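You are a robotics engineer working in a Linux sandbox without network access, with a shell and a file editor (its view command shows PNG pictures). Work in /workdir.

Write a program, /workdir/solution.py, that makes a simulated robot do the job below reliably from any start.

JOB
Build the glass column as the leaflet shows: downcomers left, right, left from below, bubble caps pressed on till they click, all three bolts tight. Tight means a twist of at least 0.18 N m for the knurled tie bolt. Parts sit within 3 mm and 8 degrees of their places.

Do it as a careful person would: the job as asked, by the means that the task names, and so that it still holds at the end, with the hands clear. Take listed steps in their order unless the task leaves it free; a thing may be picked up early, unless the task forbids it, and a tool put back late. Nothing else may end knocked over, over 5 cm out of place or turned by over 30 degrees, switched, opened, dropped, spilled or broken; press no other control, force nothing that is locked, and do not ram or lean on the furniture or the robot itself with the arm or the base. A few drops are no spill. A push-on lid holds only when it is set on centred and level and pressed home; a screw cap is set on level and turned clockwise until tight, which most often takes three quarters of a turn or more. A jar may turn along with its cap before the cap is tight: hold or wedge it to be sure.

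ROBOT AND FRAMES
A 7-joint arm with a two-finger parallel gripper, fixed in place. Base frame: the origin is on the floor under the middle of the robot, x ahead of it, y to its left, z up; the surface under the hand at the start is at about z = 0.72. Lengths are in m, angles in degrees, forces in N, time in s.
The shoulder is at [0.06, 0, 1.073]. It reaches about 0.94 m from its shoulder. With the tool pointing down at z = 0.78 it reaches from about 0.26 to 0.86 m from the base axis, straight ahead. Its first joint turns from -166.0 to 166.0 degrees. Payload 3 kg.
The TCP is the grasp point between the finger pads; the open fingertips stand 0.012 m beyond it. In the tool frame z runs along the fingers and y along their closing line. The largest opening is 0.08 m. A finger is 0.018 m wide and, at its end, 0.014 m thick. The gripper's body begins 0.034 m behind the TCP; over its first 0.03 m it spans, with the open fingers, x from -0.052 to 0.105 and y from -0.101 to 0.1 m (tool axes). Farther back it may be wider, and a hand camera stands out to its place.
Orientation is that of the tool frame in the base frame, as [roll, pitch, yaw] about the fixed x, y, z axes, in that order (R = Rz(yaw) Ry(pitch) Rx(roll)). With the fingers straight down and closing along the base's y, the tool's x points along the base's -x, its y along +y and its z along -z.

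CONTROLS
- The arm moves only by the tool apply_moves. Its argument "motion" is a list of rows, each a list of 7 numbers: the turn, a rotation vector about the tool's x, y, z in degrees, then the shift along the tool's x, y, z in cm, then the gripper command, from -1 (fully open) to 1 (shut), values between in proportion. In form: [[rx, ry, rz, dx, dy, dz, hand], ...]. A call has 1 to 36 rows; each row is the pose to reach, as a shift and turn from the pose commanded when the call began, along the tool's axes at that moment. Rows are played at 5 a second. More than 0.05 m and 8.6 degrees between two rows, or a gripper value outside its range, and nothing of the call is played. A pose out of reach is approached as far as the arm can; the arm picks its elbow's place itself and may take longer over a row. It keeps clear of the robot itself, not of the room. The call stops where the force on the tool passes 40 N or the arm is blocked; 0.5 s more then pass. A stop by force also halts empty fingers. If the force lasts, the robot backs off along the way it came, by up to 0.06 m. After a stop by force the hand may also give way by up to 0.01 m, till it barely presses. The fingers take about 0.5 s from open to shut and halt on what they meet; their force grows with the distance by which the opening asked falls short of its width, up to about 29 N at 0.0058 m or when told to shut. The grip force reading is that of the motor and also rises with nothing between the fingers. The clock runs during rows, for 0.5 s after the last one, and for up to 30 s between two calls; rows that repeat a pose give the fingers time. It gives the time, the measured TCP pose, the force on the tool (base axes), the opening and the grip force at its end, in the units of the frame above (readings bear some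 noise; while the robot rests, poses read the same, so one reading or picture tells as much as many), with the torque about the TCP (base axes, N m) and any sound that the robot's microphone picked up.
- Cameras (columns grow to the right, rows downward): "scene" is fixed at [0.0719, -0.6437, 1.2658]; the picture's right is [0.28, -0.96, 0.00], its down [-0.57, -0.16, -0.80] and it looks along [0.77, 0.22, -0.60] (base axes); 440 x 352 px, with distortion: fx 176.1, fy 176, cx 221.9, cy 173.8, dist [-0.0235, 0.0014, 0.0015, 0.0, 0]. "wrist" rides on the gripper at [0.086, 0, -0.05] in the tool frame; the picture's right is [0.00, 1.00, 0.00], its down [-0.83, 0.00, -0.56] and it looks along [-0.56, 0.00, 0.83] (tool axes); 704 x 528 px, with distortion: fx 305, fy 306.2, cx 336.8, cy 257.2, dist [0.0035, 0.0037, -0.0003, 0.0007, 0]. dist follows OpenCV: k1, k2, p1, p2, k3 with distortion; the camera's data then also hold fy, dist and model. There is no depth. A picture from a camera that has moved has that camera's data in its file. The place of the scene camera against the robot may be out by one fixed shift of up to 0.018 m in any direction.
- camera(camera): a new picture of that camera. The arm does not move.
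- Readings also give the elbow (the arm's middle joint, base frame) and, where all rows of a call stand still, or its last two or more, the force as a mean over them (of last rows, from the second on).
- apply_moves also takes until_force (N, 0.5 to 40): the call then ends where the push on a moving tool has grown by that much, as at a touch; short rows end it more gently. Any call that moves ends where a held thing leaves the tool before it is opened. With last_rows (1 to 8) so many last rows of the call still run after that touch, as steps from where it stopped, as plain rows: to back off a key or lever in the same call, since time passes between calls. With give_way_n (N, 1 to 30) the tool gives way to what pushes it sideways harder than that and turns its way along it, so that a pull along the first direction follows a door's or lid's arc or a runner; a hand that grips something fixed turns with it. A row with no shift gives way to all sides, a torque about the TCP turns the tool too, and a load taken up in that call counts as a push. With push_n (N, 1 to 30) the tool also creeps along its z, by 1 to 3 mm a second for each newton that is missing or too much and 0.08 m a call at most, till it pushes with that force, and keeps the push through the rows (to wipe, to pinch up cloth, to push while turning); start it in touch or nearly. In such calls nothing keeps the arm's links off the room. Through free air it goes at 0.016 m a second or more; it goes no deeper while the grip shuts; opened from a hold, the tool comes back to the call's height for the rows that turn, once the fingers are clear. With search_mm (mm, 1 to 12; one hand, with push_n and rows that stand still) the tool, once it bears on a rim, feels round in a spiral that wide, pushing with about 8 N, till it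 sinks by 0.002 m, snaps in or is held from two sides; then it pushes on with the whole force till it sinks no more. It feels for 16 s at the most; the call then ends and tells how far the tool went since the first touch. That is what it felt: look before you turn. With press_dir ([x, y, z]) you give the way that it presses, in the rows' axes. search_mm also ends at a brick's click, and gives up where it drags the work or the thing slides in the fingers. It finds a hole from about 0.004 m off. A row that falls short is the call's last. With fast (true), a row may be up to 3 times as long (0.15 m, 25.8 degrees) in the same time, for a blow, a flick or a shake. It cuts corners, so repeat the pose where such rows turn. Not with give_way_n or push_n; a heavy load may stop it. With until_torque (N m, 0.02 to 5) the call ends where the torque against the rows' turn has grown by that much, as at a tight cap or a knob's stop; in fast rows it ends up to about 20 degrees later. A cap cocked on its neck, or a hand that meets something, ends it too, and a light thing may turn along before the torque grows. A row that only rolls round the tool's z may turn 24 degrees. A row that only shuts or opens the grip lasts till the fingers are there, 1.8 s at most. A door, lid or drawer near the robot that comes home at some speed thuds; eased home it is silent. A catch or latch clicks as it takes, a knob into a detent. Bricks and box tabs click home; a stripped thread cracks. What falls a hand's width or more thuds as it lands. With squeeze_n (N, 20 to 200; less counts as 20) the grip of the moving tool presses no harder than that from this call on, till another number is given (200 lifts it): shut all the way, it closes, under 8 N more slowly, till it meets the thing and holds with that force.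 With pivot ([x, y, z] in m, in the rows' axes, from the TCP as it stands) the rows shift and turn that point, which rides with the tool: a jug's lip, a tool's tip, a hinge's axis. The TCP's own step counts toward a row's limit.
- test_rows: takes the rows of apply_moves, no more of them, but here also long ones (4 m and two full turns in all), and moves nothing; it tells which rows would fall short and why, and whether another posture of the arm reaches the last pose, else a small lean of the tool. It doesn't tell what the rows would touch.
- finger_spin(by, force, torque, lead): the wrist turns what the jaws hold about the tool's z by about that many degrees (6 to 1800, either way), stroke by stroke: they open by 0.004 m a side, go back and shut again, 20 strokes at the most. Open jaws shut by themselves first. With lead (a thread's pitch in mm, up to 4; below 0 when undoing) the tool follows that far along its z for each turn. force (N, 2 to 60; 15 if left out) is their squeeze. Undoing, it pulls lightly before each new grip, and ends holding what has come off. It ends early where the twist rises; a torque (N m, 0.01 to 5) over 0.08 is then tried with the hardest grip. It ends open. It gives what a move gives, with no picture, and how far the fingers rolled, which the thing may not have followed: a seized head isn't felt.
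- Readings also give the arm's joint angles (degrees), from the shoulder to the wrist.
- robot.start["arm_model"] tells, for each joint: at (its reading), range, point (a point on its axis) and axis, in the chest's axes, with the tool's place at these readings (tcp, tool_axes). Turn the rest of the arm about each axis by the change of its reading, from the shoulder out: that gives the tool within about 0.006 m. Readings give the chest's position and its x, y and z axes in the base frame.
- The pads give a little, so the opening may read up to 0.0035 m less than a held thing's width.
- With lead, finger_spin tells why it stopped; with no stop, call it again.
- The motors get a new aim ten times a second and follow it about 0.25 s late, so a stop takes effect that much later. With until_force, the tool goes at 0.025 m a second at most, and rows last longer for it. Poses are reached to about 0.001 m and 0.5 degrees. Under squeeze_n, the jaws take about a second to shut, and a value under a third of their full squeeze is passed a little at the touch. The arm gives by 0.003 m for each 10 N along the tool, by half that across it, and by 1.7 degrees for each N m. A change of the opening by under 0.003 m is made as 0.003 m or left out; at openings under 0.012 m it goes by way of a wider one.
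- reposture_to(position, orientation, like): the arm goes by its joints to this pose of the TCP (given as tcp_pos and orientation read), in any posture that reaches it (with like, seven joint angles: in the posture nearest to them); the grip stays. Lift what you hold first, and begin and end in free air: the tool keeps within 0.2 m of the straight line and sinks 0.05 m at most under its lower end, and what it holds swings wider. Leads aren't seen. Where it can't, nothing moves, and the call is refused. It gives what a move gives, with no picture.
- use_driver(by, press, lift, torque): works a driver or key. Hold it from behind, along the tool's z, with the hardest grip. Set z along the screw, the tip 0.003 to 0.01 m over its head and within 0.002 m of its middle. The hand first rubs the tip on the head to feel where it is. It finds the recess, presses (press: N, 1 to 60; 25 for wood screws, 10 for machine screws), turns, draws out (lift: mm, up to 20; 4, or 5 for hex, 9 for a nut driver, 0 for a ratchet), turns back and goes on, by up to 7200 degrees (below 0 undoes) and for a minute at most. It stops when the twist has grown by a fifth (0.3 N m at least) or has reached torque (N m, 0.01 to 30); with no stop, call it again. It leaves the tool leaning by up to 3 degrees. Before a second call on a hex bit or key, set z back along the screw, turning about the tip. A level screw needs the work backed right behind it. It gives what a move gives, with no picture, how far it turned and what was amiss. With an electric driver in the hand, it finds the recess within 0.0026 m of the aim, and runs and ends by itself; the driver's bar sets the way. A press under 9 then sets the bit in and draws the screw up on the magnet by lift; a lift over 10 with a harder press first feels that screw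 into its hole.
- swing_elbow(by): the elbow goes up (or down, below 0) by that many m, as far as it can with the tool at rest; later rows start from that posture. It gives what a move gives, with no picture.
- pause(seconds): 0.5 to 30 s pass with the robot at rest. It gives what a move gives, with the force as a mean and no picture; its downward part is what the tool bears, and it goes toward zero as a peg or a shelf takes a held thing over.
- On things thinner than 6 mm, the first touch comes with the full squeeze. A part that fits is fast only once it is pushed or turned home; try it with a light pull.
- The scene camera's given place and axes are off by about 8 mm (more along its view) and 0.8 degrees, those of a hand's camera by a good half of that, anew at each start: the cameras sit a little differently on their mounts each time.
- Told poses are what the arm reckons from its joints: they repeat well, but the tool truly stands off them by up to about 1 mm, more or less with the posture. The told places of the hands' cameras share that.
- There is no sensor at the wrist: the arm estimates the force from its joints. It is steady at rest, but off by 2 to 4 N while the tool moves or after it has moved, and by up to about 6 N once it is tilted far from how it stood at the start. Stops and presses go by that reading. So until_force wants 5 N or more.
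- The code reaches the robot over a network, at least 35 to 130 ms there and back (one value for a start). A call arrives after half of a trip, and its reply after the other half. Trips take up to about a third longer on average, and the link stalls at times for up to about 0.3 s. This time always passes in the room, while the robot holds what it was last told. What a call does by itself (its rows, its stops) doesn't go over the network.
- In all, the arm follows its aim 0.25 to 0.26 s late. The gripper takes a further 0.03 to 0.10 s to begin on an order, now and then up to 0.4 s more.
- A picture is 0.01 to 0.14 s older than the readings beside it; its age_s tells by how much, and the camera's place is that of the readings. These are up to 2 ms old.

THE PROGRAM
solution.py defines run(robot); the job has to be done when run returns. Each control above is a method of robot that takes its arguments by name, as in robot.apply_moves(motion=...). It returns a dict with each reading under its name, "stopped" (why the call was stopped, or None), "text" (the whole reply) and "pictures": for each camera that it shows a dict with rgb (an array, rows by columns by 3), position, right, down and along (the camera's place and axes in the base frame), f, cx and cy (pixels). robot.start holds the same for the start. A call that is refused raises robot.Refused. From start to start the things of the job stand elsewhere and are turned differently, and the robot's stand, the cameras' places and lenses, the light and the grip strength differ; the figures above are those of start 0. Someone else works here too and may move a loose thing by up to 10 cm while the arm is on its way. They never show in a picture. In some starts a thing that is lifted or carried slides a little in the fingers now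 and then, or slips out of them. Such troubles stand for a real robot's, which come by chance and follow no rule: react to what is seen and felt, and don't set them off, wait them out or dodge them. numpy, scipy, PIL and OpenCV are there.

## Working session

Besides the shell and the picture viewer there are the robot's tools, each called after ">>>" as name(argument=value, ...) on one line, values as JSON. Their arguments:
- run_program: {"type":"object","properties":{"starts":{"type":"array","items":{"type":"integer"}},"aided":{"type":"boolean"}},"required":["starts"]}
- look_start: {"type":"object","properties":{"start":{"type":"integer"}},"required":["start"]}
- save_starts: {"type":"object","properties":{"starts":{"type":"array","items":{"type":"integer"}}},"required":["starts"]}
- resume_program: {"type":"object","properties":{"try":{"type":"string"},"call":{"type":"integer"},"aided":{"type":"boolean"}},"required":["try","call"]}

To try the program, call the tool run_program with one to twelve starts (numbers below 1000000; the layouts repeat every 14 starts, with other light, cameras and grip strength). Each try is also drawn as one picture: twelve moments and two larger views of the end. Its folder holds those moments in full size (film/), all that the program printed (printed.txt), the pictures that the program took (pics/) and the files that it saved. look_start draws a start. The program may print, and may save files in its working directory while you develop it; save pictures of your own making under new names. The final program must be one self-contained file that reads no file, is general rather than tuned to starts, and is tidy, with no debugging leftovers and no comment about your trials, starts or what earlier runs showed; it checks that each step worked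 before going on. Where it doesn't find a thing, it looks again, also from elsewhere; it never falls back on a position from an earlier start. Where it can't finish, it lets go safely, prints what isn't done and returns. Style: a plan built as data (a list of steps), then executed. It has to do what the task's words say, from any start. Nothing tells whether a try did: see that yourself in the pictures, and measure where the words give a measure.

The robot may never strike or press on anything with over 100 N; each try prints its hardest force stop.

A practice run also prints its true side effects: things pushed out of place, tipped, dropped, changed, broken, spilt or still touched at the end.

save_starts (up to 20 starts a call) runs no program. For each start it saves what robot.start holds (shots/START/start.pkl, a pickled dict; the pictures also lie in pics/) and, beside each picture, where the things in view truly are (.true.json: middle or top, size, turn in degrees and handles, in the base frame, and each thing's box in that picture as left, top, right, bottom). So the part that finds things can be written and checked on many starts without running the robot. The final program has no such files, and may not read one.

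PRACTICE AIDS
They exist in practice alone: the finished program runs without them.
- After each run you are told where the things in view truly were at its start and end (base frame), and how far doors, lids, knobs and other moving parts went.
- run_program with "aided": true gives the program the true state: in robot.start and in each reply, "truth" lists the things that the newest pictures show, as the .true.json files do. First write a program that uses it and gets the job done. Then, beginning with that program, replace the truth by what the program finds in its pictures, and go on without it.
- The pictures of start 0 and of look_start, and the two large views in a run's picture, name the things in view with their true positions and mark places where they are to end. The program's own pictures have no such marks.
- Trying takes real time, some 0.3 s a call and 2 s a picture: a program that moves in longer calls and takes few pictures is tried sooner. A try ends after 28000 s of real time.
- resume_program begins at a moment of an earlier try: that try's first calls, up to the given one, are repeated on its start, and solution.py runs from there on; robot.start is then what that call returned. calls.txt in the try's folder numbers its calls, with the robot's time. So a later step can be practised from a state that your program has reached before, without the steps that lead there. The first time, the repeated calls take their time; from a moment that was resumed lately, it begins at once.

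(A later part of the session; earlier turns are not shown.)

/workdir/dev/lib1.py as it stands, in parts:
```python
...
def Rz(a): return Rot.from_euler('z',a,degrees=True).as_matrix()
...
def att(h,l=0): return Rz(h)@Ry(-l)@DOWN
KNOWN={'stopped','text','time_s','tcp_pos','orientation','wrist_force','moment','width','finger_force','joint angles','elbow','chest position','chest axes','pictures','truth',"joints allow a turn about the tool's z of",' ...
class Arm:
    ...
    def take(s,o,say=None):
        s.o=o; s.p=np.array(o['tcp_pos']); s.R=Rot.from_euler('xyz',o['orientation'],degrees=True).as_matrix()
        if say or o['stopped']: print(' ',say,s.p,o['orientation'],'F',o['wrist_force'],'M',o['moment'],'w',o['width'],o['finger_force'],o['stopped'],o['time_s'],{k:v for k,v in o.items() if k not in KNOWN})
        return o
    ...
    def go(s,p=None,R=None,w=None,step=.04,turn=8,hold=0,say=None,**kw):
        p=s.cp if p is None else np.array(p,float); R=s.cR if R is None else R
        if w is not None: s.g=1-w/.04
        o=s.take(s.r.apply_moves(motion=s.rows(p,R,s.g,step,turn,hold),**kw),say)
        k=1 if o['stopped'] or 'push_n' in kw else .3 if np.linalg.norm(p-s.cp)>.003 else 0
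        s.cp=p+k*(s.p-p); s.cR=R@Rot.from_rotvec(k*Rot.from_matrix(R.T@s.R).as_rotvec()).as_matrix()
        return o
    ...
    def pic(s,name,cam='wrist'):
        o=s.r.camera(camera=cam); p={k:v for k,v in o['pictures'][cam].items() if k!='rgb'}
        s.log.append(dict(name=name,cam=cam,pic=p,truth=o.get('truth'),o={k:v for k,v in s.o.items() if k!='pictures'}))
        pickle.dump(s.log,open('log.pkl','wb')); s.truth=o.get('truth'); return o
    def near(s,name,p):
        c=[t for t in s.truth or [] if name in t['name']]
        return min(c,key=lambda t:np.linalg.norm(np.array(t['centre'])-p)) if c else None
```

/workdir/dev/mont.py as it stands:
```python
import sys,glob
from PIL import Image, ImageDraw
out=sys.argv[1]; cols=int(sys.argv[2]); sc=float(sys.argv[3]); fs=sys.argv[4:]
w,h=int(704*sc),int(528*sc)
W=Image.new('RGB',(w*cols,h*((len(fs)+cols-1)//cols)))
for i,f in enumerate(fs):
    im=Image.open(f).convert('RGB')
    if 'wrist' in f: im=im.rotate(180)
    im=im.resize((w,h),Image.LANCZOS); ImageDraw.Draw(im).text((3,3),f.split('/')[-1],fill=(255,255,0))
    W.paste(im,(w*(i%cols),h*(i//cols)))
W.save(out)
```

```bash
cd /workdir; cat > dev/pr.sh <<'E'
sed -e "s/'stops so far': '[^']*'//; s/'stopped in row [0-9]*': \"[^\"]*\"//; s/: the force on the tool changed by as much as was asked; the commanded pose now lies on the row's line, as far along as the tool got//; s/stopped in row/STOP/; /^\.\.\.\./d; s/, /,/g; s/'//g; s/ None//; s/{,*}//" $1/printed.txt | cut -c1-${2:-420}
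E
sh dev/pr.sh runs/008_start7 | sed -e 's/ M \[[^]]*\]//' | head -150
```

```text
PICK glass
  grip [0.6741 0.3864 0.7567] [-180.0,0.0,-110.0] F [0.8,0.9,1.0] w 0.0595 41.8 8.9 
   true ([0.673,0.386,0.809],-36.0,0,[0.792,0.826])
   true ([0.639,0.111,0.789],-106.0,0,[0.772,0.806])
  down [0.6409 0.1102 0.777 ] [180.0,0.0,179.8] F [2.2,0.0,2.1] w 0.0595 42.0 STOP 10 19.2 
   true ([0.64,0.11,0.769],-106.0,0,[0.752,0.786])
   true ([0.64,0.11,0.769],-106.0,0,[0.752,0.786])
PICK plate
  grip [0.5903 0.2801 0.7652] [-179.9,-0.3,100.0] F [0.2,-1.0,-0.3] w 0.0109 41.6 31.5 
   true ([0.589,0.279,0.81],90.0,0,[0.799,0.821])
   true ([0.64,0.109,0.812],90.0,0,[0.801,0.824])
  down [0.6411 0.1101 0.807 ] [179.8,0.0,100.3] F [0.7,-0.4,2.8] w 0.0109 42.0 STOP 9 40.3 
   true ([0.641,0.109,0.792],90.0,0,[0.781,0.803])
   true ([0.641,0.109,0.792],90.0,0,[0.781,0.803])
PICK downcomer
  grip [ 0.5953 -0.1498  0.7689] [-179.9,-0.1,179.9] F [0.5,-0.8,0.7] w 0.0112 42.2 52.5 
   true ([0.595,-0.15,0.81],-90.0,0,[0.794,0.826])
   true ([0.64,0.128,0.814],-170.0,1,[0.798,0.83])
  down [0.6405 0.1281 0.808 ] [179.9,-0.2,99.9] F [2.0,-0.2,2.5] w 0.0112 41.9 STOP 11 63.0 
   true ([0.641,0.128,0.789],-170.0,0,[0.773,0.805])
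   true ([0.641,0.128,0.789],-170.0,0,[0.773,0.805])
PICK cap
  grip [ 0.6553 -0.0953  0.7511] [179.9,0.0,-90.0] F [0.1,-0.5,1.4] w 0.0194 42.3 77.6 
   true ([0.655,-0.095,0.801],-90.0,0,[0.792,0.81])
   true ([0.64,0.111,0.823],100.0,0,[0.814,0.832])
  down [0.6404 0.1097 0.8088] [179.9,0.1,100.2] F [-0.3,-0.1,0.9] w 0.0194 41.9 STOP 10 90.2 
   true ([0.64,0.111,0.799],100.0,0,[0.79,0.808])
  press [0.6411 0.1098 0.8065] [179.8,-0.2,99.7] F [0.2,0.9,0.6] w 0.0194 41.9 STOP 8 92.8 {heard: snap,}
  rest [0.6397 0.1103 0.8063] [179.9,-0.2,99.7] F [0.2,-0.2,-0.9] w 0.0194 41.3 93.9 
   true ([0.639,0.111,0.798],100.0,0,[0.789,0.807])
   true ([0.639,0.11,0.798],99.0,0,[0.789,0.807])
PICK glass
  grip [0.631  0.4904 0.7568] [180.0,0.1,-141.8] F [1.3,-0.2,0.7] w 0.0592 42.3 107.0 
   true ([0.63,0.49,0.809],-16.0,0,[0.792,0.826])
   true ([0.639,0.11,0.827],-54.0,0,[0.81,0.844])
  down [0.6393 0.1101 0.8136] [-180.0,0.0,180.0] F [-0.8,1.8,0.9] w 0.0592 41.9 STOP 10 117.2 
   true ([0.639,0.11,0.806],-54.0,0,[0.789,0.823])
   true ([0.639,0.11,0.806],-54.0,0,[0.789,0.823])
PICK plate
  grip [0.68   0.2802 0.7652] [-179.9,0.1,-89.9] F [-0.1,-1.3,1.2] w 0.0109 42.2 129.5 
   true ([0.68,0.28,0.81],-90.0,0,[0.799,0.821])
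   true ([0.64,0.11,0.849],-90.0,0,[0.838,0.86])
  down [0.6403 0.1102 0.8442] [-180.0,0.0,-89.9] F [1.2,0.3,1.6] w 0.0109 42.3 STOP 10 138.3 
   true ([0.64,0.11,0.829],-90.0,0,[0.818,0.84])
   true ([0.64,0.11,0.829],-90.0,0,[0.818,0.84])
PICK downcomer
  grip [ 0.5943 -0.0949  0.7691] [-180.0,-0.1,179.9] F [1.6,1.8,0.0] w 0.0112 41.5 150.3 
   true ([0.596,-0.094,0.81],-90.0,0,[0.794,0.826])
   true ([0.64,0.093,0.851],0.0,0,[0.834,0.867])
  down [0.6405 0.0919 0.8452] [-179.8,-0.1,-89.9] F [0.6,1.0,2.8] w 0.0112 41.9 STOP 12 160.8 
   true ([0.64,0.093,0.826],0.0,0,[0.81,0.842])
   true ([0.64,0.093,0.826],0.0,0,[0.81,0.842])
PICK cap
  grip [ 0.6552 -0.1501  0.7513] [179.9,-0.1,-90.0] F [1.3,0.3,-0.5] w 0.0194 42.1 172.0 
   true ([0.655,-0.15,0.801],-90.0,0,[0.792,0.81])
   true ([0.64,0.11,0.861],-90.0,0,[0.851,0.87])
  down [0.6407 0.1099 0.8463] [-179.9,0.2,-90.0] F [2.4,-0.5,1.4] w 0.0194 42.2 STOP 10 181.2 
   true ([0.641,0.11,0.836],-90.0,0,[0.827,0.845])
  press [0.642  0.1102 0.8436] [-179.7,0.1,-90.0] F [-4.1,0.3,27.0] w 0.0194 42.1 183.5 {heard: snap}
  rest [0.642  0.1102 0.8436] [-179.7,0.1,-90.0] F [-3.9,0.2,26.6] w 0.0194 42.6 184.6 
   true ([0.642,0.11,0.835],-90.0,0,[0.826,0.844])
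   true ([0.642,0.11,0.835],-90.0,0,[0.826,0.844])
PICK glass
  grip [0.7759 0.3726 0.7556] [179.9,15.3,-152.0] F [2.1,0.7,2.2] w 0.0598 41.8 196.3 
   true ([0.775,0.373,0.81],28.0,1,[0.792,0.827])
   true ([0.64,0.111,0.864],-1.0,0,[0.847,0.881])
  down [0.6407 0.1104 0.8494] [179.7,15.2,179.9] F [2.3,-0.7,1.1] w 0.0598 42.1 STOP 10 205.9 
   true ([0.641,0.111,0.843],-1.0,1,[0.826,0.861])
   true ([0.641,0.11,0.843],-1.0,0,[0.826,0.86])
PICK plate
  grip [0.7693 0.28   0.765 ] [179.9,0.2,100.1] F [1.2,-0.5,0.6] w 0.0109 42.0 218.0 
   true ([0.769,0.28,0.81],90.0,0,[0.799,0.821])
   true ([0.64,0.11,0.886],90.0,0,[0.875,0.898])
  down [0.6407 0.11   0.8808] [-180.0,0.1,100.1] F [1.4,0.1,0.4] w 0.0109 42.4 STOP 9 226.9 
   true ([0.641,0.11,0.866],90.0,0,[0.855,0.877])
   true ([0.641,0.11,0.866],90.0,0,[0.855,0.877])
PICK downcomer
  grip [ 0.5947 -0.0399  0.7686] [-179.9,-0.1,134.8] F [0.0,-0.1,0.6] w 0.0109 42.0 237.6 
   true ([0.595,-0.04,0.81],-89.0,0,[0.794,0.826])
   true ([0.64,0.128,0.889],-123.0,0,[0.873,0.905])
  down [0.6407 0.1286 0.8815] [179.9,-0.2,100.1] F [2.7,-0.3,1.7] w 0.0109 41.8 STOP 12 246.6 
   true ([0.64,0.128,0.863],-123.0,0,[0.847,0.879])
   true ([0.64,0.128,0.863],-123.0,0,[0.847,0.879])
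PICK cap
  grip [ 0.6259 -0.0552  0.7512] [-179.8,0.1,179.9] F [1.3,-1.2,0.6] w 0.0194 42.3 258.1 
   true ([0.626,-0.055,0.801],-92.0,0,[0.792,0.81])
   true ([0.64,0.11,0.897],-172.0,0,[0.888,0.906])
  down [0.6409 0.1101 0.8833] [-179.8,0.0,99.8] F [1.8,-0.1,0.7] w 0.0194 42.1 STOP 10 267.6 
   true ([0.641,0.11,0.873],-172.0,0,[0.864,0.882])
  press [0.6425 0.1103 0.8807] [179.5,-0.1,99.9] F [-2.7,-0.1,26.6] w 0.0194 42.2 269.9 {heard: snap}
  rest [0.6425 0.1103 0.8806] [179.5,-0.1,99.9] F [-2.4,-0.3,26.2] w 0.0194 41.9 271.0 
   true ([0.642,0.11,0.872],-173.0,0,[0.863,0.881])
   true ([0.643,0.111,0.872],-173.0,0,[0.863,0.881])
  far [0.7425 0.5125 0.7988] [-179.9,32.1,-143.0] F [2.8,-0.6,-0.1] w 0.0 30.6 280.6 
  in [0.7424 0.512  0.7673] [-179.9,32.0,-143.0] F [2.6,-0.7,1.0] w 0.0 29.9 282.7 
  drag [0.6467 0.4389 0.7671] [-179.9,32.1,-143.0] F [2.4,-1.1,-0.1] w 0.0 30.5 285.8 
   true ([0.657,0.447,0.749],23.0,0,[0.732,0.766])
PICK glass
  grip [0.6571 0.4477 0.7572] [179.9,10.1,-143.2] F [2.0,-1.2,2.5] w 0.0595 42.4 294.9 
   true ([0.657,0.448,0.809],23.0,0,[0.792,0.826])
   true ([0.639,0.11,0.899],-14.0,0,[0.882,0.916])
  down [0.6405 0.1103 0.8931] [-180.0,10.4,180.0] F [1.6,-0.6,1.1] w 0.0595 41.8 STOP 8 303.9 
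   true ([0.64,0.11,0.885],-14.0,0,[0.868,0.902])
   true ([0.643,0.111,0.88],-15.0,0,[0.863,0.897])
PICK flange
  grip [ 0.6342 -0.2355  0.7702] [180.0,-0.2,-179.9] F [1.1,-0.6,-0.6] w 0.0262 41.4 314.9 
   true ([0.648,-0.235,0.816],-90.0,0,[0.798,0.834])
   true ([0.654,0.11,0.929],-90.0,0,[0.911,0.948])
  down [0.6405 0.1099 0.9232] [179.9,0.1,-179.8] F [0.6,1.1,-1.2] w 0.0262 41.8 STOP 9 323.8 
   true ([0.654,0.11,0.91],-90.0,0,[0.892,0.928])
   true ([0.654,0.11,0.91],-90.0,0,[0.892,0.928])
PICK bolt
  grip [ 0.7701 -0.0506  0.9092] [179.9,0.0,-179.8] F [1.6,-1.0,2.9] w 0.0252 41.5 333.9 
   true ([0.77,-0.05,0.881],-90.0,0,[0.792,0.97])
   true ([0.692,0.11,1.008],-90.0,0,[0.918,1.097])
  down [0.6922 0.1094 0.9224] [-179.9,-0.1,180.0] F [1.9,-1.5,1.9] w 0.0252 42.5 STOP 34 347.8 
   true ([0.692,0.11,0.834],-90.0,0,[0.745,0.924])
  spin [0.6924 0.1097 0.9197] [-179.5,-0.3,59.6] F [2.6,-0.4,0.1] w 0.0394 0.1 410.5 {fingers rolled: 1020.0,strokes: 7}
   true ([0.692,0.11,0.832],-31.0,0,[0.742,0.921])
  spin [0.6922 0.11   0.918 ] [179.6,-0.7,59.2] F [1.4,0.0,0.6] w 0.0405 0.0 472.0 {fingers rolled: 900.0,strokes: 6}
   true ([0.692,0.11,0.829],150.0,0,[0.74,0.918])
  spin [0.6908 0.1067 0.9276] [179.7,-0.7,59.7] F [2.4,-0.2,-0.2] w 0.0799 0.0 552.3 {fingers rolled: 720.0,strokes: 5}
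   true ([0.692,0.109,0.828],53.0,0,[0.739,0.917])
   true ([0.692,0.109,0.828],53.0,0,[0.739,0.917])
PICK bolt
  grip [ 0.7701 -0.135   0.9091] [179.8,-0.1,-179.8] F [1.5,1.0,1.1] w 0.0252 41.8 565.2 
   true ([0.77,-0.135,0.882],-90.0,0,[0.792,0.971])
   true ([0.614,0.155,1.008],-150.0,0,[0.918,1.097])
  down [0.6141 0.1554 0.9249] [-180.0,0.2,120.1] F [0.9,0.2,1.1] w 0.0252 42.3 STOP 34 579.7 
   true ([0.613,0.155,0.837],-150.0,1,[0.748,0.927])
  spin [0.6146 0.1551 0.9219] [179.9,0.2,-90.3] F [1.5,-0.5,0.3] w 0.0003 0.1 the grip shut on nothing 599.0 {heard: thud,fingers rolled: 30.0,strokes: 1}
   true ([0.692,0.109,0.828],53.0,0,[0.739,0.917])
  spin [0.6146 0.1551 0.9219] [179.9,0.2,-90.3] F [1.5,-0.3,0.3] w 0.0003 0.1 the jaws are shut,and hold nothing 601.2 {fingers rolled: 0.0,strokes: 0}
   true ([0.692,0.109,0.828],53.0,0,[0.739,0.917])
  spin [0.6146 0.1551 0.9219] [179.9,0.2,-90.3] F [1.6,-0.4,0.2] w 0.0003 0.2 the jaws are shut,and hold nothing 603.3 {fingers rolled: 0.0,strokes: 0}
   true ([0.692,0.109,0.828],53.0,0,[0.739,0.917])
   true ([0.692,0.109,0.828],53.0,0,[0.739,0.917])
PICK bolt
  grip [ 0.7698 -0.22    0.909 ] [-179.9,0.2,-180.0] F [1.1,-0.5,1.6] w 0.0252 42.1 617.6 
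   true ([0.77,-0.219,0.881],-90.0,0,[0.792,0.971])
   true ([0.614,0.065,1.009],-30.0,0,[0.92,1.099])
  down [0.6144 0.0652 0.9249] [179.8,0.1,-120.0] F [1.0,-0.3,0.4] w 0.0252 41.7 STOP 36 632.3 
   true ([0.692,0.109,0.828],53.0,0,[0.739,0.917])
  spin [0.6143 0.066  0.9224] [-180.0,-0.3,-100.3] F [1.2,-0.2,-0.5] w 0.0 0.5 the grip shut on nothing 654.3 {heard: thud,fingers rolled: 160.0,strokes: 2}
   true ([0.692,0.109,0.828],53.0,0,[0.739,0.917])
  spin [0.6143 0.066  0.9224] [-180.0,-0.3,-100.3] F [1.2,-0.2,-0.6] w 0.0 1.0 the jaws are shut,and hold nothing 656.5 {fingers rolled: 0.0,strokes: 0}
   true ([0.692,0.109,0.828],53.0,0,[0.739,0.917])
  spin [0.6143 0.066  0.9224] [-180.0,-0.3,-100.3] F [1.3,-0.1,-0.5] w 0.0 0.8 the jaws are shut,and hold nothing 658.7 {fingers rolled: 0.0,strokes: 0}
   true ([0.692,0.109,0.828],53.0,0,[0.739,0.917])
   true ([0.692,0.109,0.828],53.0,0,[0.739,0.917])
```

```bash
cd /workdir; cat > dev/lg.py <<'E'
import pickle,glob,sys,cv2,numpy as np
def load(run,rgb=True):
    L=pickle.load(open(run+'/log.pkl','rb'))
    fs=[f for f in sorted(glob.glob(run+'/pics/*.png'),key=lambda f:int(f.split('/')[-1].split('_')[0])) if '/000_' not in f]
    fs=fs[-len(L):]
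    for l,f in zip(L,fs):
        l['file']=f
        if rgb: l['pic']['rgb']=np.ascontiguousarray(cv2.imread(f)[...,::-1])
    return L
if __name__=='__main__':
    print(' '.join(l['file'] for l in load(sys.argv[1],0) if any(k in l['name'] for k in sys.argv[2:])))
E
python3 dev/mont.py pics/a.png 4 .7 $(python3 dev/lg.py runs/008_start7 flange bolt spun | cut -d' ' -f2-13); python3 dev/lg.py runs/008_start7 spun; sed -n 268,290p runs/008_start7/calls.txt | tr '\n' ';'
```

```text
runs/008_start7/pics/311_wrist.png runs/008_start7/pics/314_wrist.png runs/008_start7/pics/317_wrist.png runs/008_start7/pics/337_wrist.png runs/008_start7/pics/339_wrist.png runs/008_start7/pics/341_wrist.png runs/008_start7/pics/361_wrist.png runs/008_start7/pics/363_wrist.png runs/008_start7/pics/365_wrist.png
268 340.0 s camera;269 347.8 s apply_moves;270 347.9 s camera;271 410.5 s finger_spin;272 410.6 s camera;273 472.0 s finger_spin;274 472.1 s camera;275 552.3 s finger_spin;276 552.4 s camera;277 553.6 s apply_moves;278 557.6 s apply_moves;279 557.7 s camera;280 558.5 s apply_moves;281 560.5 s apply_moves;282 561.5 s apply_moves;283 561.6 s camera;284 563.8 s apply_moves;285 565.2 s apply_moves;286 567.0 s apply_moves;287 567.0 s camera;288 568.5 s apply_moves;289 570.8 s apply_moves;290 571.8 s apply_moves;
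```

View /workdir/pics/a.png

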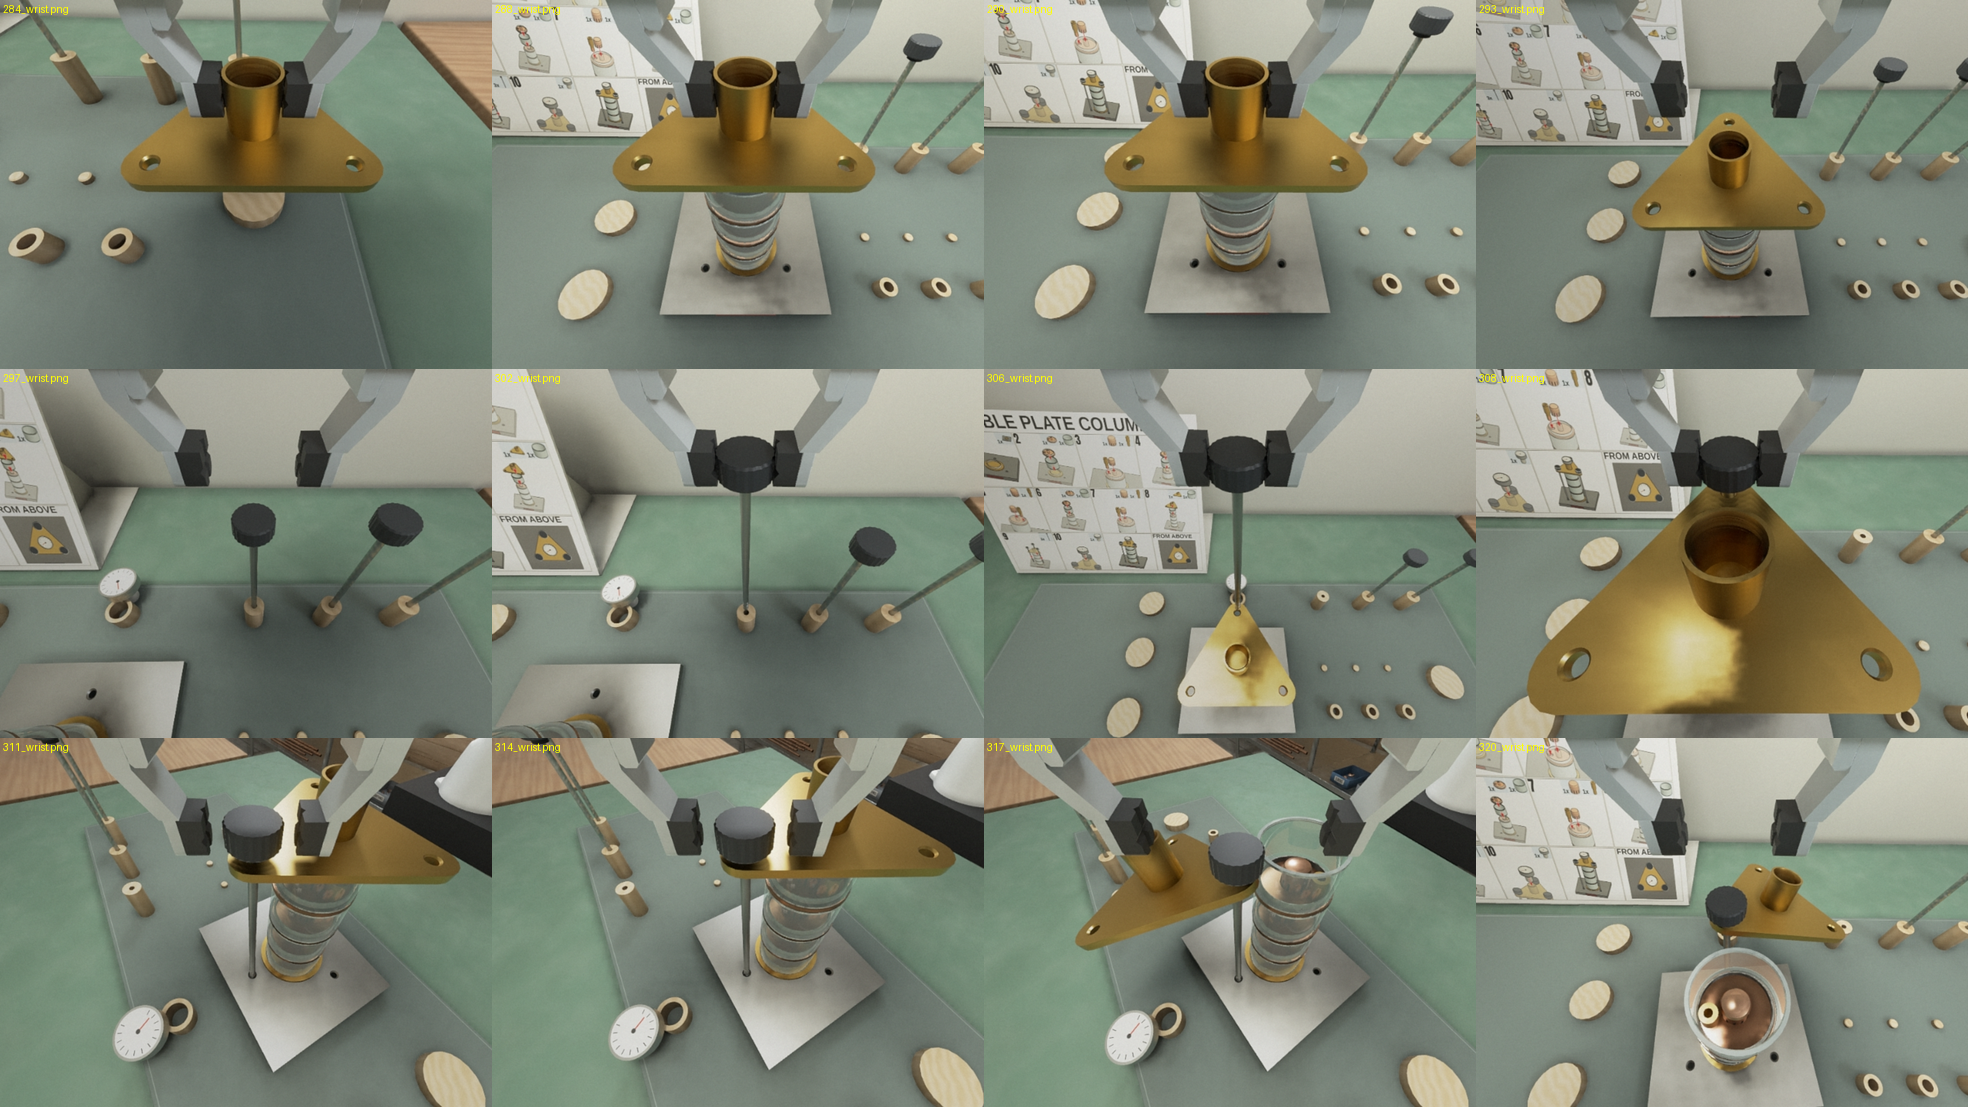

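```bash
cd /workdir/dev; python3 -c "
from lg import *
L=load('../runs/008_start7',0)
for l in [l for l in L if l['name']=='spun'][:3]:
    print([x for x in l['o']['text'].split('\n') if not x.startswith(('chest','elbow','time','tcp','ori'))])
for l in L:
    for t in l['truth']:
        if 'foot' in t['name']: print(l['name'],t['centre'],t['yaw'],t['size'],t['foot_top_z'])
" | awk '{k=$0; sub(/^[a-z ]*/,"",k); if(k!=p) print; p=k}'
```

```text
['wrist_force: [2.6, -0.4, 0.1]', 'mean force: [2.55, -0.21, 0.19]', 'moment: [-0.04, 0.4, 0.09]', 'width: 0.0394', 'finger_force: 0.1', 'joint angles: [35.5, 29.3, -28.5, 105.1, 18.3, 50.5, 118.5]', 'fingers rolled: 1020.0', 'strokes: 7']
['wrist_force: [1.4, 0.0, 0.6]', 'mean force: [1.19, -0.22, 0.61]', 'moment: [-0.01, 0.37, 0.02]', 'width: 0.0405', 'finger_force: 0.0', 'joint angles: [36.1, 29.1, -28.9, 106.1, 18.6, 48.7, 118.8]', 'fingers rolled: 900.0', 'strokes: 6']
['wrist_force: [2.4, -0.2, -0.2]', 'mean force: [2.23, 0.02, -0.4]', 'moment: [-0.05, 0.3, 0.03]', 'width: 0.0799', 'finger_force: 0.0', 'joint angles: [35.6, 27.7, -28.7, 106.3, 17.4, 49.6, 118.7]', 'fingers rolled: 720.0', 'strokes: 5']
glass over [0.645, 0.11, 0.744] -90.0 [0.17, 0.15, 0.025] [0.732, 0.757]
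bolt hover [0.645, 0.105, 0.744] -85.0 [0.17, 0.15, 0.025] [0.732, 0.757]
```

```bash
cd /workdir; cat dev/lib1.py > solution.py; cat >> solution.py <<'E'
def run(robot):
    a=Arm(robot)
    J="joints allow a turn about the tool's z of"
    def tell(name,p):
        t=a.near(name,p); print('   true',t and (t['centre'],t['yaw'],t['tilt'],t['foot_top_z']))
    def show(n): o=a.o; print(n,o['tcp_pos'],o['orientation'],'q7',o['joint angles'][6],o.get(J),'F',o['wrist_force'],'Mz',o['moment'][2],o['width'],o['time_s'],(o['stopped'] or '')[:200],o.get('heard'))
    def roll(ang,g,dz=0,per=24,pre=[],post=[],**kw):
        n=int(np.ceil(abs(ang)/per))
        rows=[[0,0,0,0,0,0,x] for x in pre]+[[0,0,ang*k/n,0,0,dz*k/n,g] for k in range(1,n+1)]+[[0,0,ang,0,0,dz,x] for x in post]
        return a.take(robot.apply_moves(motion=rows,**kw))
    show('start')
    op=1-.036/.04
    for i in range(14):
        q=a.o['joint angles'][6]
        roll(-190-q,op,pre=[op],post=[1,1]); show('back')
        roll(290,1,dz=.08,until_torque=.15); show('turn')
        if i%3==0: a.pic('spun'); tell('bolt',a.p)
        if a.o['stopped']:
            a.take(robot.pause(seconds=.5)); show('rest')
            a.pic('spun'); tell('bolt',a.p)
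            if a.p[2]<.918: break
    q=a.o['joint angles'][6]
    roll(-100-q,op,pre=[op],post=[1,1]); show('back')
    m0=a.o['moment'][2]
    for i in range(25):
        roll(3,1,post=[1]); show('inch')
        if abs(a.o['moment'][2]-m0)>.55: break
    a.pic('spun'); tell('bolt',a.p);tell('foot',a.p);tell('flange',a.p)
    a.take(robot.apply_moves(motion=[[0,0,0,0,0,0,op]]*3)); show('open')
    a.pic('spun'); tell('bolt',a.p)
    print('.'*1800)
E
```

```text
(no output)
```

>>> resume_program(try="008_start7", call=269, aided=true)

```text
start 7: the program ran to its end; ended at 471 s after 72 calls; force stops 0; side effects: none; picture: runs/009_start7/film.png
truly, at the start (base frame, m): sight glass middle [0.753, 0.518, 0.749], turned 17.0 degrees; bubble plate middle [0.77, 0.28, 0.75], turned 90.0 degrees; brass downcomer middle [0.595, -0.04, 0.75], turned -90.0 degrees; sight glass middle [0.776, 0.373, 0.749], turned 28.0 degrees; bubble plate middle [0.68, 0.28, 0.75], turned -90.0 degrees; brass downcomer middle [0.595, -0.095, 0.75], turned -90.0 degrees; sight glass middle [0.631, 0.49, 0.749], turned -16.0 degrees; bubble plate middle [0.59, 0.28, 0.75], turned 90.0 degrees; brass downcomer middle [0.595, -0.15, 0.75], turned -90.0 degrees; sight glass middle [0.674, 0.386, 0.749], turned -36.0 degrees; three-lobed head flange middle [0.648, -0.235, 0.757], turned -90.0 degrees; dial thermometer middle [0.802, 0.112, 0.752], turned -3.0 degrees; bubble cap middle [0.626, -0.055, 0.741], turned -92.0 degrees; bubble cap middle [0.655, -0.095, 0.741], turned -90.0 degrees; bubble cap middle [0.655, -0.15, 0.741], turned -90.0 degrees; knurled tie bolt middle [0.77, -0.05, 0.821], turned -90.0 degrees
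truly, at the end (base frame, m): sight glass middle [0.64, 0.102, 0.88], turned -4.0 degrees; bubble plate middle [0.64, 0.102, 0.866], turned 101.0 degrees; sight glass middle [0.64, 0.102, 0.843], turned 11.0 degrees; bubble plate middle [0.64, 0.103, 0.829], turned -80.0 degrees; sight glass middle [0.64, 0.104, 0.806], turned -45.0 degrees; bubble plate middle [0.64, 0.104, 0.792], turned 98.0 degrees; sight glass middle [0.64, 0.105, 0.769], turned -103.0 degrees; three-lobed head flange middle [0.654, 0.104, 0.911], turned -83.0 degrees; dial thermometer middle [0.802, 0.112, 0.752], turned -3.0 degrees; knurled tie bolt middle [0.692, 0.109, 0.827], turned 129.0 degrees; knurled tie bolt middle [0.77, -0.135, 0.821], turned -90.0 degrees; knurled tie bolt middle [0.77, -0.22, 0.821], turned -90.0 degrees; column foot middle [0.645, 0.105, 0.744], turned -85.0 degrees; column kit board middle [0.67, 0.11, 0.748], turned -90.0 degrees; column leaflet middle [0.945, 0.39, 0.853], turned -90.0 degrees
.923] [179.9, -0.1, -126.0] q7 -41.4 [190.0, -190.0] F [1.8, 1.2, -0.3] Mz 0.13 0.0241 467.9  None
inch [0.6919, 0.1091, 0.923] [179.9, -0.1, -129.1] q7 -38.5 [190.0, -200.0] F [2.2, -1.3, -0.1] Mz 0.14 0.0241 468.9  None
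inch [0.6919, 0.1091, 0.923] [179.9, -0.1, -132.1] q7 -35.6 [190.0, -200.0] F [2.4, -0.8, 1.0] Mz -0.03 0.0241 469.9  None
   true ([0.692, 0.109, 0.827], 129.0, 0, [0.738, 0.916])
   true ([0.645, 0.105, 0.744], -85.0, 0, [0.732, 0.757])
   true ([0.654, 0.104, 0.911], -83.0, 6, [0.888, 0.934])
open [0.6919, 0.1091, 0.923] [179.9, -0.1, -132.1] q7 -35.6 [190.0, -200.0] F [2.3, -0.5, 1.1] Mz -0.02 0.036 471.4  None
   true ([0.692, 0.109, 0.827], 129.0, 0, [0.738, 0.916])
........................................................................................................................................................................................................................................................................................................................................................................................................................................................................................................................................................................................................................................................................................................................................................................................................................................................................................................................................................................................................................................................................................................................................................................................................................................................................................................................................................................................................................................................................................................................................................................................................................................................................................................................................................................................................................................................................
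```

```bash
cd /workdir; sh dev/pr.sh $(ls -d runs/* | tail -1)
```

```text
  [0.6923 0.1097 0.9225] [-179.9,-0.1,180.0] F [1.9,-1.5,1.9] M [0.08,0.26,0.22] w 0.0252 42.0 STOP 34 347.8 {,arm_model: {at: [43.15,-13.65,0.58,129.41,0.21,64.22,43.64],range: [[-164.0,164.0],[-99.0,99.0],[-164.0,164.0],[6.0,174.0],[-164.0,164.0],[-33.0,179.0],[-209.0,119.0]],point: [[0.06,0.0,0.0],[0.06,0.0,0.0],[0.0056,-0.051,0.3071],[0.0635,0.0045,0.3265],[0.3396,0.268,0.2339],[0.3396,0.268,0.2339],[0.4032,0.328
start [0.6923,0.1097,0.9225] [-179.9,-0.1,180.0] q7 9.1 [140.0,-250.0] F [1.9,-1.5,1.9] Mz 0.22 0.0252 347.8 STOP 34
back [0.6924,0.1097,0.9231] [179.7,0.2,19.2] q7 -177.2 [340.0,-50.0] F [0.5,-3.2,0.1] Mz 0.0 0.0248 351.6 
turn [0.6921,0.1097,0.9225] [-180.0,0.1,88.9] q7 95.1 [50.0,-340.0] F [1.3,0.1,3.0] Mz 0.01 0.0245 356.0 
   true ([0.692,0.11,0.834],-20.0,0,[0.744,0.923])
back [0.6929,0.1096,0.9213] [179.8,-0.2,14.1] q7 -172.6 [330.0,-50.0] F [1.6,-1.1,0.2] Mz 0.1 0.0252 360.3 
turn [0.6923,0.1103,0.9208] [-180.0,0.0,84.0] q7 99.4 [40.0,-340.0] F [2.0,3.0,-1.2] Mz -0.1 0.0252 363.5 
back [0.6923,0.1098,0.9205] [179.8,-0.2,13.8] q7 -172.5 [330.0,-60.0] F [2.9,-1.7,2.0] Mz 0.13 0.0248 368.1 
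turn [0.6924,0.1096,0.92] [179.9,0.1,83.6] q7 99.7 [40.0,-350.0] F [1.3,0.2,1.0] Mz 0.01 0.0248 371.2 
back [0.6929,0.1098,0.9206] [179.7,-0.2,13.2] q7 -171.7 [330.0,-60.0] F [1.9,-0.9,1.7] Mz 0.12 0.0245 375.8 
turn [0.6924,0.1105,0.9199] [-180.0,0.0,83.1] q7 100.1 [40.0,-350.0] F [0.9,1.5,2.2] Mz -0.03 0.0245 379.0 
   true ([0.692,0.11,0.831],-170.0,0,[0.742,0.92])
back [0.6927,0.1097,0.9197] [179.9,-0.2,13.4] q7 -172.0 [330.0,-60.0] F [3.1,1.5,3.1] Mz 0.14 0.0252 383.5 
turn [0.6924,0.1103,0.9187] [179.9,-0.1,83.2] q7 99.9 [40.0,-350.0] F [1.3,-0.1,1.6] Mz 0.08 0.0252 386.7 
back [0.6932,0.1099,0.9189] [179.6,-0.1,13.2] q7 -171.4 [330.0,-60.0] F [4.1,0.9,0.7] Mz 0.01 0.0248 391.1 
turn [0.6924,0.1105,0.9182] [180.0,-0.1,83.1] q7 100.0 [40.0,-350.0] F [0.3,1.9,2.4] Mz 0.05 0.0248 395.9 
back [0.6923,0.1096,0.9181] [179.9,-0.2,13.4] q7 -171.9 [330.0,-60.0] F [1.4,-0.3,-1.6] Mz 0.13 0.0245 400.5 
turn [0.6926,0.1096,0.9173] [179.9,0.0,83.3] q7 99.9 [40.0,-350.0] F [2.7,1.2,1.2] Mz 0.1 0.0245 403.7 
   true ([0.692,0.11,0.829],38.0,0,[0.74,0.918])
back [0.6927,0.1097,0.917] [179.8,-0.2,13.2] q7 -171.6 [330.0,-60.0] F [2.7,-2.0,-1.2] Mz 0.05 0.0252 408.3 
turn [0.6924,0.1098,0.9163] [179.9,-0.1,83.2] q7 99.7 [40.0,-350.0] F [2.7,-0.1,1.4] Mz 0.08 0.0252 411.9 
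back [0.6922,0.1097,0.9161] [179.7,-0.2,12.9] q7 -171.2 [330.0,-60.0] F [0.9,0.2,-1.3] Mz 0.21 0.0252 416.5 
turn [0.6924,0.1096,0.9153] [179.9,0.1,82.7] q7 100.2 [40.0,-350.0] F [3.2,1.6,-0.5] Mz 0.05 0.0252 419.7 
back [0.6904,0.108,0.9227] [177.9,-0.2,11.4] q7 -168.7 [330.0,-60.0] F [-12.5,-1.0,15.5] Mz -0.9 0.0245 423.7 
  [0.6912 0.109  0.9225] [179.5,-0.7,-35.3] F [-0.7,0.2,0.7] M [-0.32,0.0,-0.23] w 0.0241 42.3 STOP 4: the torque grew by the amount asked; the commanded pose is now the measured one 425.0 {stopped in row 4: the torque grew by the amount asked; the commanded pose is now the measured one}
turn [0.6912,0.109,0.9225] [179.5,-0.7,-35.3] q7 -126.0 [280.0,-100.0] F [-0.7,0.2,0.7] Mz -0.23 0.0241 425.0 STOP 4: the torque grew by the amount asked; the commanded pose is now the measured one
   true ([0.691,0.109,0.827],-140.0,0,[0.738,0.917])
rest [0.6912,0.109,0.9225] [179.4,-0.7,-35.3] q7 -126.1 F [-1.2,0.7,0.8] Mz -0.14 0.0241 426.1  None
   true ([0.691,0.109,0.827],-140.0,0,[0.738,0.917])
back [0.6917,0.1091,0.9219] [179.9,0.3,29.3] q7 -186.7 [350.0,-40.0] F [1.2,-0.7,0.3] Mz 0.26 0.0245 428.4 
  [0.6917 0.1089 0.9219] [179.9,0.2,24.3] F [3.2,1.3,-0.4] M [-0.3,0.19,-0.23] w 0.0248 41.8 STOP 2: the torque grew by the amount asked; the commanded pose is now the measured one 429.3 {stopped in row 2: the torque grew by the amount asked; the commanded pose is now the measured one}
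turn [0.6917,0.1089,0.9219] [179.9,0.2,24.3] q7 -182.0 [340.0,-40.0] F [3.2,1.3,-0.4] Mz -0.23 0.0248 429.3 STOP 2: the torque grew by the amount asked; the commanded pose is now the measured one
rest [0.6917,0.1089,0.9219] [179.9,0.2,24.3] q7 -182.1 F [2.3,0.4,-0.7] Mz -0.24 0.0245 430.4  None
   true ([0.69,0.109,0.827],-148.0,1,[0.738,0.917])
back [0.6917,0.109,0.922] [179.9,0.2,33.1] q7 -190.2 [330.0,-40.0] F [2.6,-0.2,-0.1] Mz 0.09 0.0248 432.7 
  [0.692  0.1089 0.9229] [-179.9,0.1,31.5] F [2.0,-0.7,1.2] M [0.05,0.25,-0.13] w 0.0248 41.8 STOP 2: the torque grew by the amount asked; the commanded pose is now the measured one 433.5 {stopped in row 2: the torque grew by the amount asked; the commanded pose is now the measured one}
turn [0.692,0.1089,0.9229] [-179.9,0.1,31.5] q7 -188.8 [350.0,-40.0] F [2.0,-0.7,1.2] Mz -0.13 0.0248 433.5 STOP 2: the torque grew by the amount asked; the commanded pose is now the measured one
rest [0.692,0.1089,0.9229] [-179.9,0.1,31.5] q7 -188.8 F [2.6,-0.1,1.3] Mz -0.15 0.0248 434.6  None
   true ([0.69,0.109,0.827],-148.0,1,[0.738,0.917])
back [0.6918,0.1088,0.9224] [-179.9,0.1,33.0] q7 -190.2 [330.0,-40.0] F [1.8,-0.9,-1.7] Mz -0.08 0.0248 436.5 
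  [0.6918 0.1088 0.9229] [-179.9,0.1,31.5] F [0.6,-1.3,0.7] M [-0.07,0.16,-0.1] w 0.0248 41.8 STOP 2: the torque grew by the amount asked; the commanded pose is now the measured one 437.3 {stopped in row 2: the torque grew by the amount asked; the commanded pose is now the measured one}
turn [0.6918,0.1088,0.9229] [-179.9,0.1,31.5] q7 -188.8 [350.0,-40.0] F [0.6,-1.3,0.7] Mz -0.1 0.0248 437.3 STOP 2: the torque grew by the amount asked; the commanded pose is now the measured one
   true ([0.69,0.109,0.827],-148.0,1,[0.738,0.917])
rest [0.6918,0.1088,0.9229] [-179.9,0.1,31.5] q7 -188.8 F [0.6,-0.8,0.9] Mz -0.07 0.0248 438.4  None
   true ([0.69,0.109,0.827],-148.0,1,[0.738,0.917])
back [0.6918,0.1088,0.9229] [-179.9,0.1,32.9] q7 -190.1 [330.0,-40.0] F [1.1,-0.5,0.4] Mz -0.03 0.0248 440.3 
  [0.6916 0.1087 0.9229] [-179.9,0.1,31.0] F [-0.2,-0.4,-0.1] M [-0.11,0.14,-0.07] w 0.0248 42.3 STOP 2: the torque grew by the amount asked; the commanded pose is now the measured one 441.2 {stopped in row 2: the torque grew by the amount asked; the commanded pose is now the measured one}
turn [0.6916,0.1087,0.9229] [-179.9,0.1,31.0] q7 -188.3 [350.0,-40.0] F [-0.2,-0.4,-0.1] Mz -0.07 0.0248 441.2 STOP 2: the torque grew by the amount asked; the commanded pose is now the measured one
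rest [0.6916,0.1087,0.9229] [-179.9,0.1,31.0] q7 -188.3 F [0.0,0.2,-0.4] Mz -0.08 0.0248 442.2  None
   true ([0.691,0.109,0.827],-148.0,1,[0.738,0.917])
back [0.6919,0.1089,0.9232] [179.9,0.3,-57.5] q7 -106.0 [240.0,-130.0] F [1.7,0.6,0.6] Mz -0.09 0.0241 445.1 
inch [0.6919,0.1089,0.9232] [179.9,0.3,-60.3] q7 -103.4 [260.0,-130.0] F [1.8,-1.3,1.4] Mz 0.05 0.0241 446.1 
inch [0.6919,0.1089,0.9232] [179.9,0.3,-63.2] q7 -100.6 [260.0,-130.0] F [1.6,-1.3,0.7] Mz 0.02 0.0241 447.1 
inch [0.6919,0.1089,0.9231] [179.9,0.3,-66.4] q7 -97.7 [250.0,-130.0] F [1.3,0.7,0.1] Mz 0.15 0.0241 448.1 
inch [0.6919,0.1089,0.9231] [179.9,0.3,-69.1] q7 -95.1 [250.0,-140.0] F [0.4,-0.3,0.3] Mz 0.04 0.0241 449.1 
inch [0.6919,0.1089,0.9231] [179.9,0.3,-72.1] q7 -92.3 [250.0,-140.0] F [1.5,-1.0,-0.8] Mz 0.1 0.0241 450.1 
inch [0.6919,0.1089,0.9231] [179.9,0.3,-75.3] q7 -89.3 [240.0,-140.0] F [3.4,-0.8,-0.7] Mz 0.02 0.0241 451.1 
inch [0.6919,0.1089,0.9231] [179.9,0.3,-78.3] q7 -86.5 [240.0,-150.0] F [1.9,-1.8,-0.8] Mz 0.07 0.0241 452.1 
inch [0.6919,0.1089,0.9231] [179.9,0.3,-81.3] q7 -83.7 [240.0,-150.0] F [1.6,-1.5,-0.6] Mz 0.07 0.0241 453.1 
inch [0.6919,0.1089,0.9231] [179.9,0.3,-84.4] q7 -80.8 [230.0,-150.0] F [2.9,-0.6,0.4] Mz -0.04 0.0241 454.1 
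inch [0.6919,0.109,0.9231] [179.9,0.3,-87.2] q7 -78.2 [210.0,-160.0] F [0.8,-0.3,0.3] Mz 0.0 0.0241 455.0 
inch [0.6918,0.109,0.9231] [179.9,0.3,-90.0] q7 -75.5 [230.0,-160.0] F [1.6,-1.3,0.9] Mz -0.02 0.0241 456.0 
inch [0.6919,0.109,0.9231] [179.9,0.3,-93.2] q7 -72.6 [230.0,-160.0] F [1.9,-1.2,0.2] Mz 0.13 0.0241 457.0 
inch [0.6919,0.109,0.9231] [179.9,0.3,-96.4] q7 -69.6 [220.0,-160.0] F [1.5,-1.4,1.5] Mz 0.02 0.0241 458.0 
inch [0.6919,0.109,0.9231] [179.9,0.4,-99.4] q7 -66.7 [220.0,-170.0] F [2.0,-1.6,-1.2] Mz 0.23 0.0241 459.0 
inch [0.6919,0.109,0.9231] [179.9,0.2,-102.1] q7 -64.1 [220.0,-170.0] F [2.8,-0.2,0.3] Mz 0.17 0.0241 460.0 
inch [0.6919,0.109,0.9231] [179.9,0.2,-105.3] q7 -61.1 [210.0,-170.0] F [1.4,-0.7,0.8] Mz -0.02 0.0241 461.0 
inch [0.6919,0.109,0.923] [179.9,0.2,-108.2] q7 -58.3 [210.0,-180.0] F [2.0,-2.9,-0.2] Mz 0.15 0.0241 462.0 
inch [0.6919,0.109,0.923] [179.9,0.2,-111.3] q7 -55.4 [210.0,-180.0] F [0.8,-1.7,0.5] Mz -0.13 0.0241 463.0 
inch [0.6919,0.109,0.923] [179.9,0.2,-114.1] q7 -52.8 [200.0,-180.0] F [0.6,-0.7,0.3] Mz -0.07 0.0241 463.9 
inch [0.6919,0.109,0.923] [179.9,0.2,-117.3] q7 -49.7 [180.0,-190.0] F [0.6,0.1,-0.4] Mz 0.05 0.0241 464.9 
inch [0.6919,0.109,0.923] [179.9,0.2,-120.1] q7 -47.1 [200.0,-190.0] F [1.2,-0.9,-0.5] Mz 0.06 0.0241 465.9 
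inch [0.6919,0.109,0.923] [-180.0,0.2,-123.3] q7 -44.1 [200.0,-190.0] F [0.8,-0.6,0.6] Mz 0.09 0.0241 466.9 
inch [0.6919,0.1091,0.923] [179.9,-0.1,-126.0] q7 -41.4 [190.0,-190.0] F [1.8,1.2,-0.3] Mz 0.13 0.0241 467.9 
inch [0.6919,0.1091,0.923] [179.9,-0.1,-129.1] q7 -38.5 [190.0,-200.0] F [2.2,-1.3,-0.1] Mz 0.14 0.0241 468.9 
inch [0.6919,0.1091,0.923] [179.9,-0.1,-132.1] q7 -35.6 [190.0,-200.0] F [2.4,-0.8,1.0] Mz -0.03 0.0241 469.9 
   true ([0.692,0.109,0.827],129.0,0,[0.738,0.916])
   true ([0.645,0.105,0.744],-85.0,0,[0.732,0.757])
   true ([0.654,0.104,0.911],-83.0,6,[0.888,0.934])
open [0.6919,0.1091,0.923] [179.9,-0.1,-132.1] q7 -35.6 [190.0,-200.0] F [2.3,-0.5,1.1] Mz -0.02 0.036 471.4 
   true ([0.692,0.109,0.827],129.0,0,[0.738,0.916])
```

```bash
cd /workdir; sed -i "s/'mean force'}/'mean force','arm_model','stops so far'}/; s/if say or o\['stopped'\]/if say/" dev/lib1.py; cat dev/lib1.py > solution.py; cat >> solution.py <<'E'
def run(robot):
    a=Arm(robot)
    O=np.array([.64,.11,0])
    def tell(name,p):
        t=a.near(name,p); return t and (t['centre'],t['yaw'],t['tilt'],t['foot_top_z'])
    def roll(ang,g,dz=0,per=24,pre=[],post=[],**kw):
        n=int(np.ceil(abs(ang)/per))
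        rows=[[0,0,0,0,0,0,x] for x in pre]+[[0,0,ang*k/n,0,0,dz*k/n,g] for k in range(1,n+1)]+[[0,0,ang,0,0,dz,x] for x in post]
        a.cR=a.cR@Rz(ang); a.cp=a.cp-UP*dz/100; a.g=rows[-1][6]
        return a.take(robot.apply_moves(motion=rows,**kw))
    op=1-.036/.04
    a.go(w=.036,hold=1); a.go(a.cp+UP*.04)
    for k,an in ((1,120),(2,240)):
        p=np.array([.77,-.05-.085*k,.911]); R=att(0)
        a.go([*p[:2],.96],R); a.go(p,R,step=.01,until_force=10); a.go(w=0,hold=2)
        a.go(p+UP*.06,R,step=.015); a.go(p+UP*.2,R)
        q=O+Rz(an)@[.052,0,0]
        a.go(q+UP*1.11,R); a.go(q+UP*1.095,R,hold=1); a.go(q+UP*.92,R,step=.005,until_force=8,say='down')
        a.go(w=.036,hold=1); a.go(a.cp+UP*.04); a.pic('bolt placed'); print(tell('bolt',a.p))
    B=[O+Rz(an)@[.052,0,0] for an in (0,120,240)]
    for q in B:
        a.go(q+UP*.96,att(80)); a.go(q+UP*.96,att(180));a.go(q+UP*.926,att(180),step=.01); a.go(w=0,hold=1)
        for i in range(6):
            roll(270,1,dz=.075)
            if i<5: roll(-270,op,pre=[op],post=[1,1])
        a.go(w=.036,hold=1); a.pic('bolt run'); print(tell('bolt',a.p),tell('flange',a.p)); a.go(q+UP*.96)
    top=0
    for rnd in range(14):
        for k,q in enumerate(B):
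            h=(0,-60,60)[k]
            a.go(q+UP*.95,att(h+22)); a.go(q+UP*.920,att(h+22),step=.015); a.go(w=0,hold=1)
            y0=a.o['orientation'][2]; m0=a.o['moment'][2]
            o1=roll(45,1,per=8,post=[1],until_torque=.5)
            if o1['stopped']: a.cp,a.cR=a.p.copy(),a.R.copy()
            o2=a.go(w=.036,hold=1)
            a.go(q+UP*.95); a.pic('bolt round')
            print(rnd,k,'turn %.1f'%((y0-o1['orientation'][2])%360),'spring %.1f'%(o2['orientation'][2]-o1['orientation'][2]),'Mz',m0,o1['moment'][2],o2['moment'][2],bool(o1['stopped']),o1.get('heard'),tell('bolt',a.p),tell('flange',a.p))
            top+=bool(o1['stopped'])
        if top>=6: break
    print('.'*1800)
E
```

```text
(no output)
```

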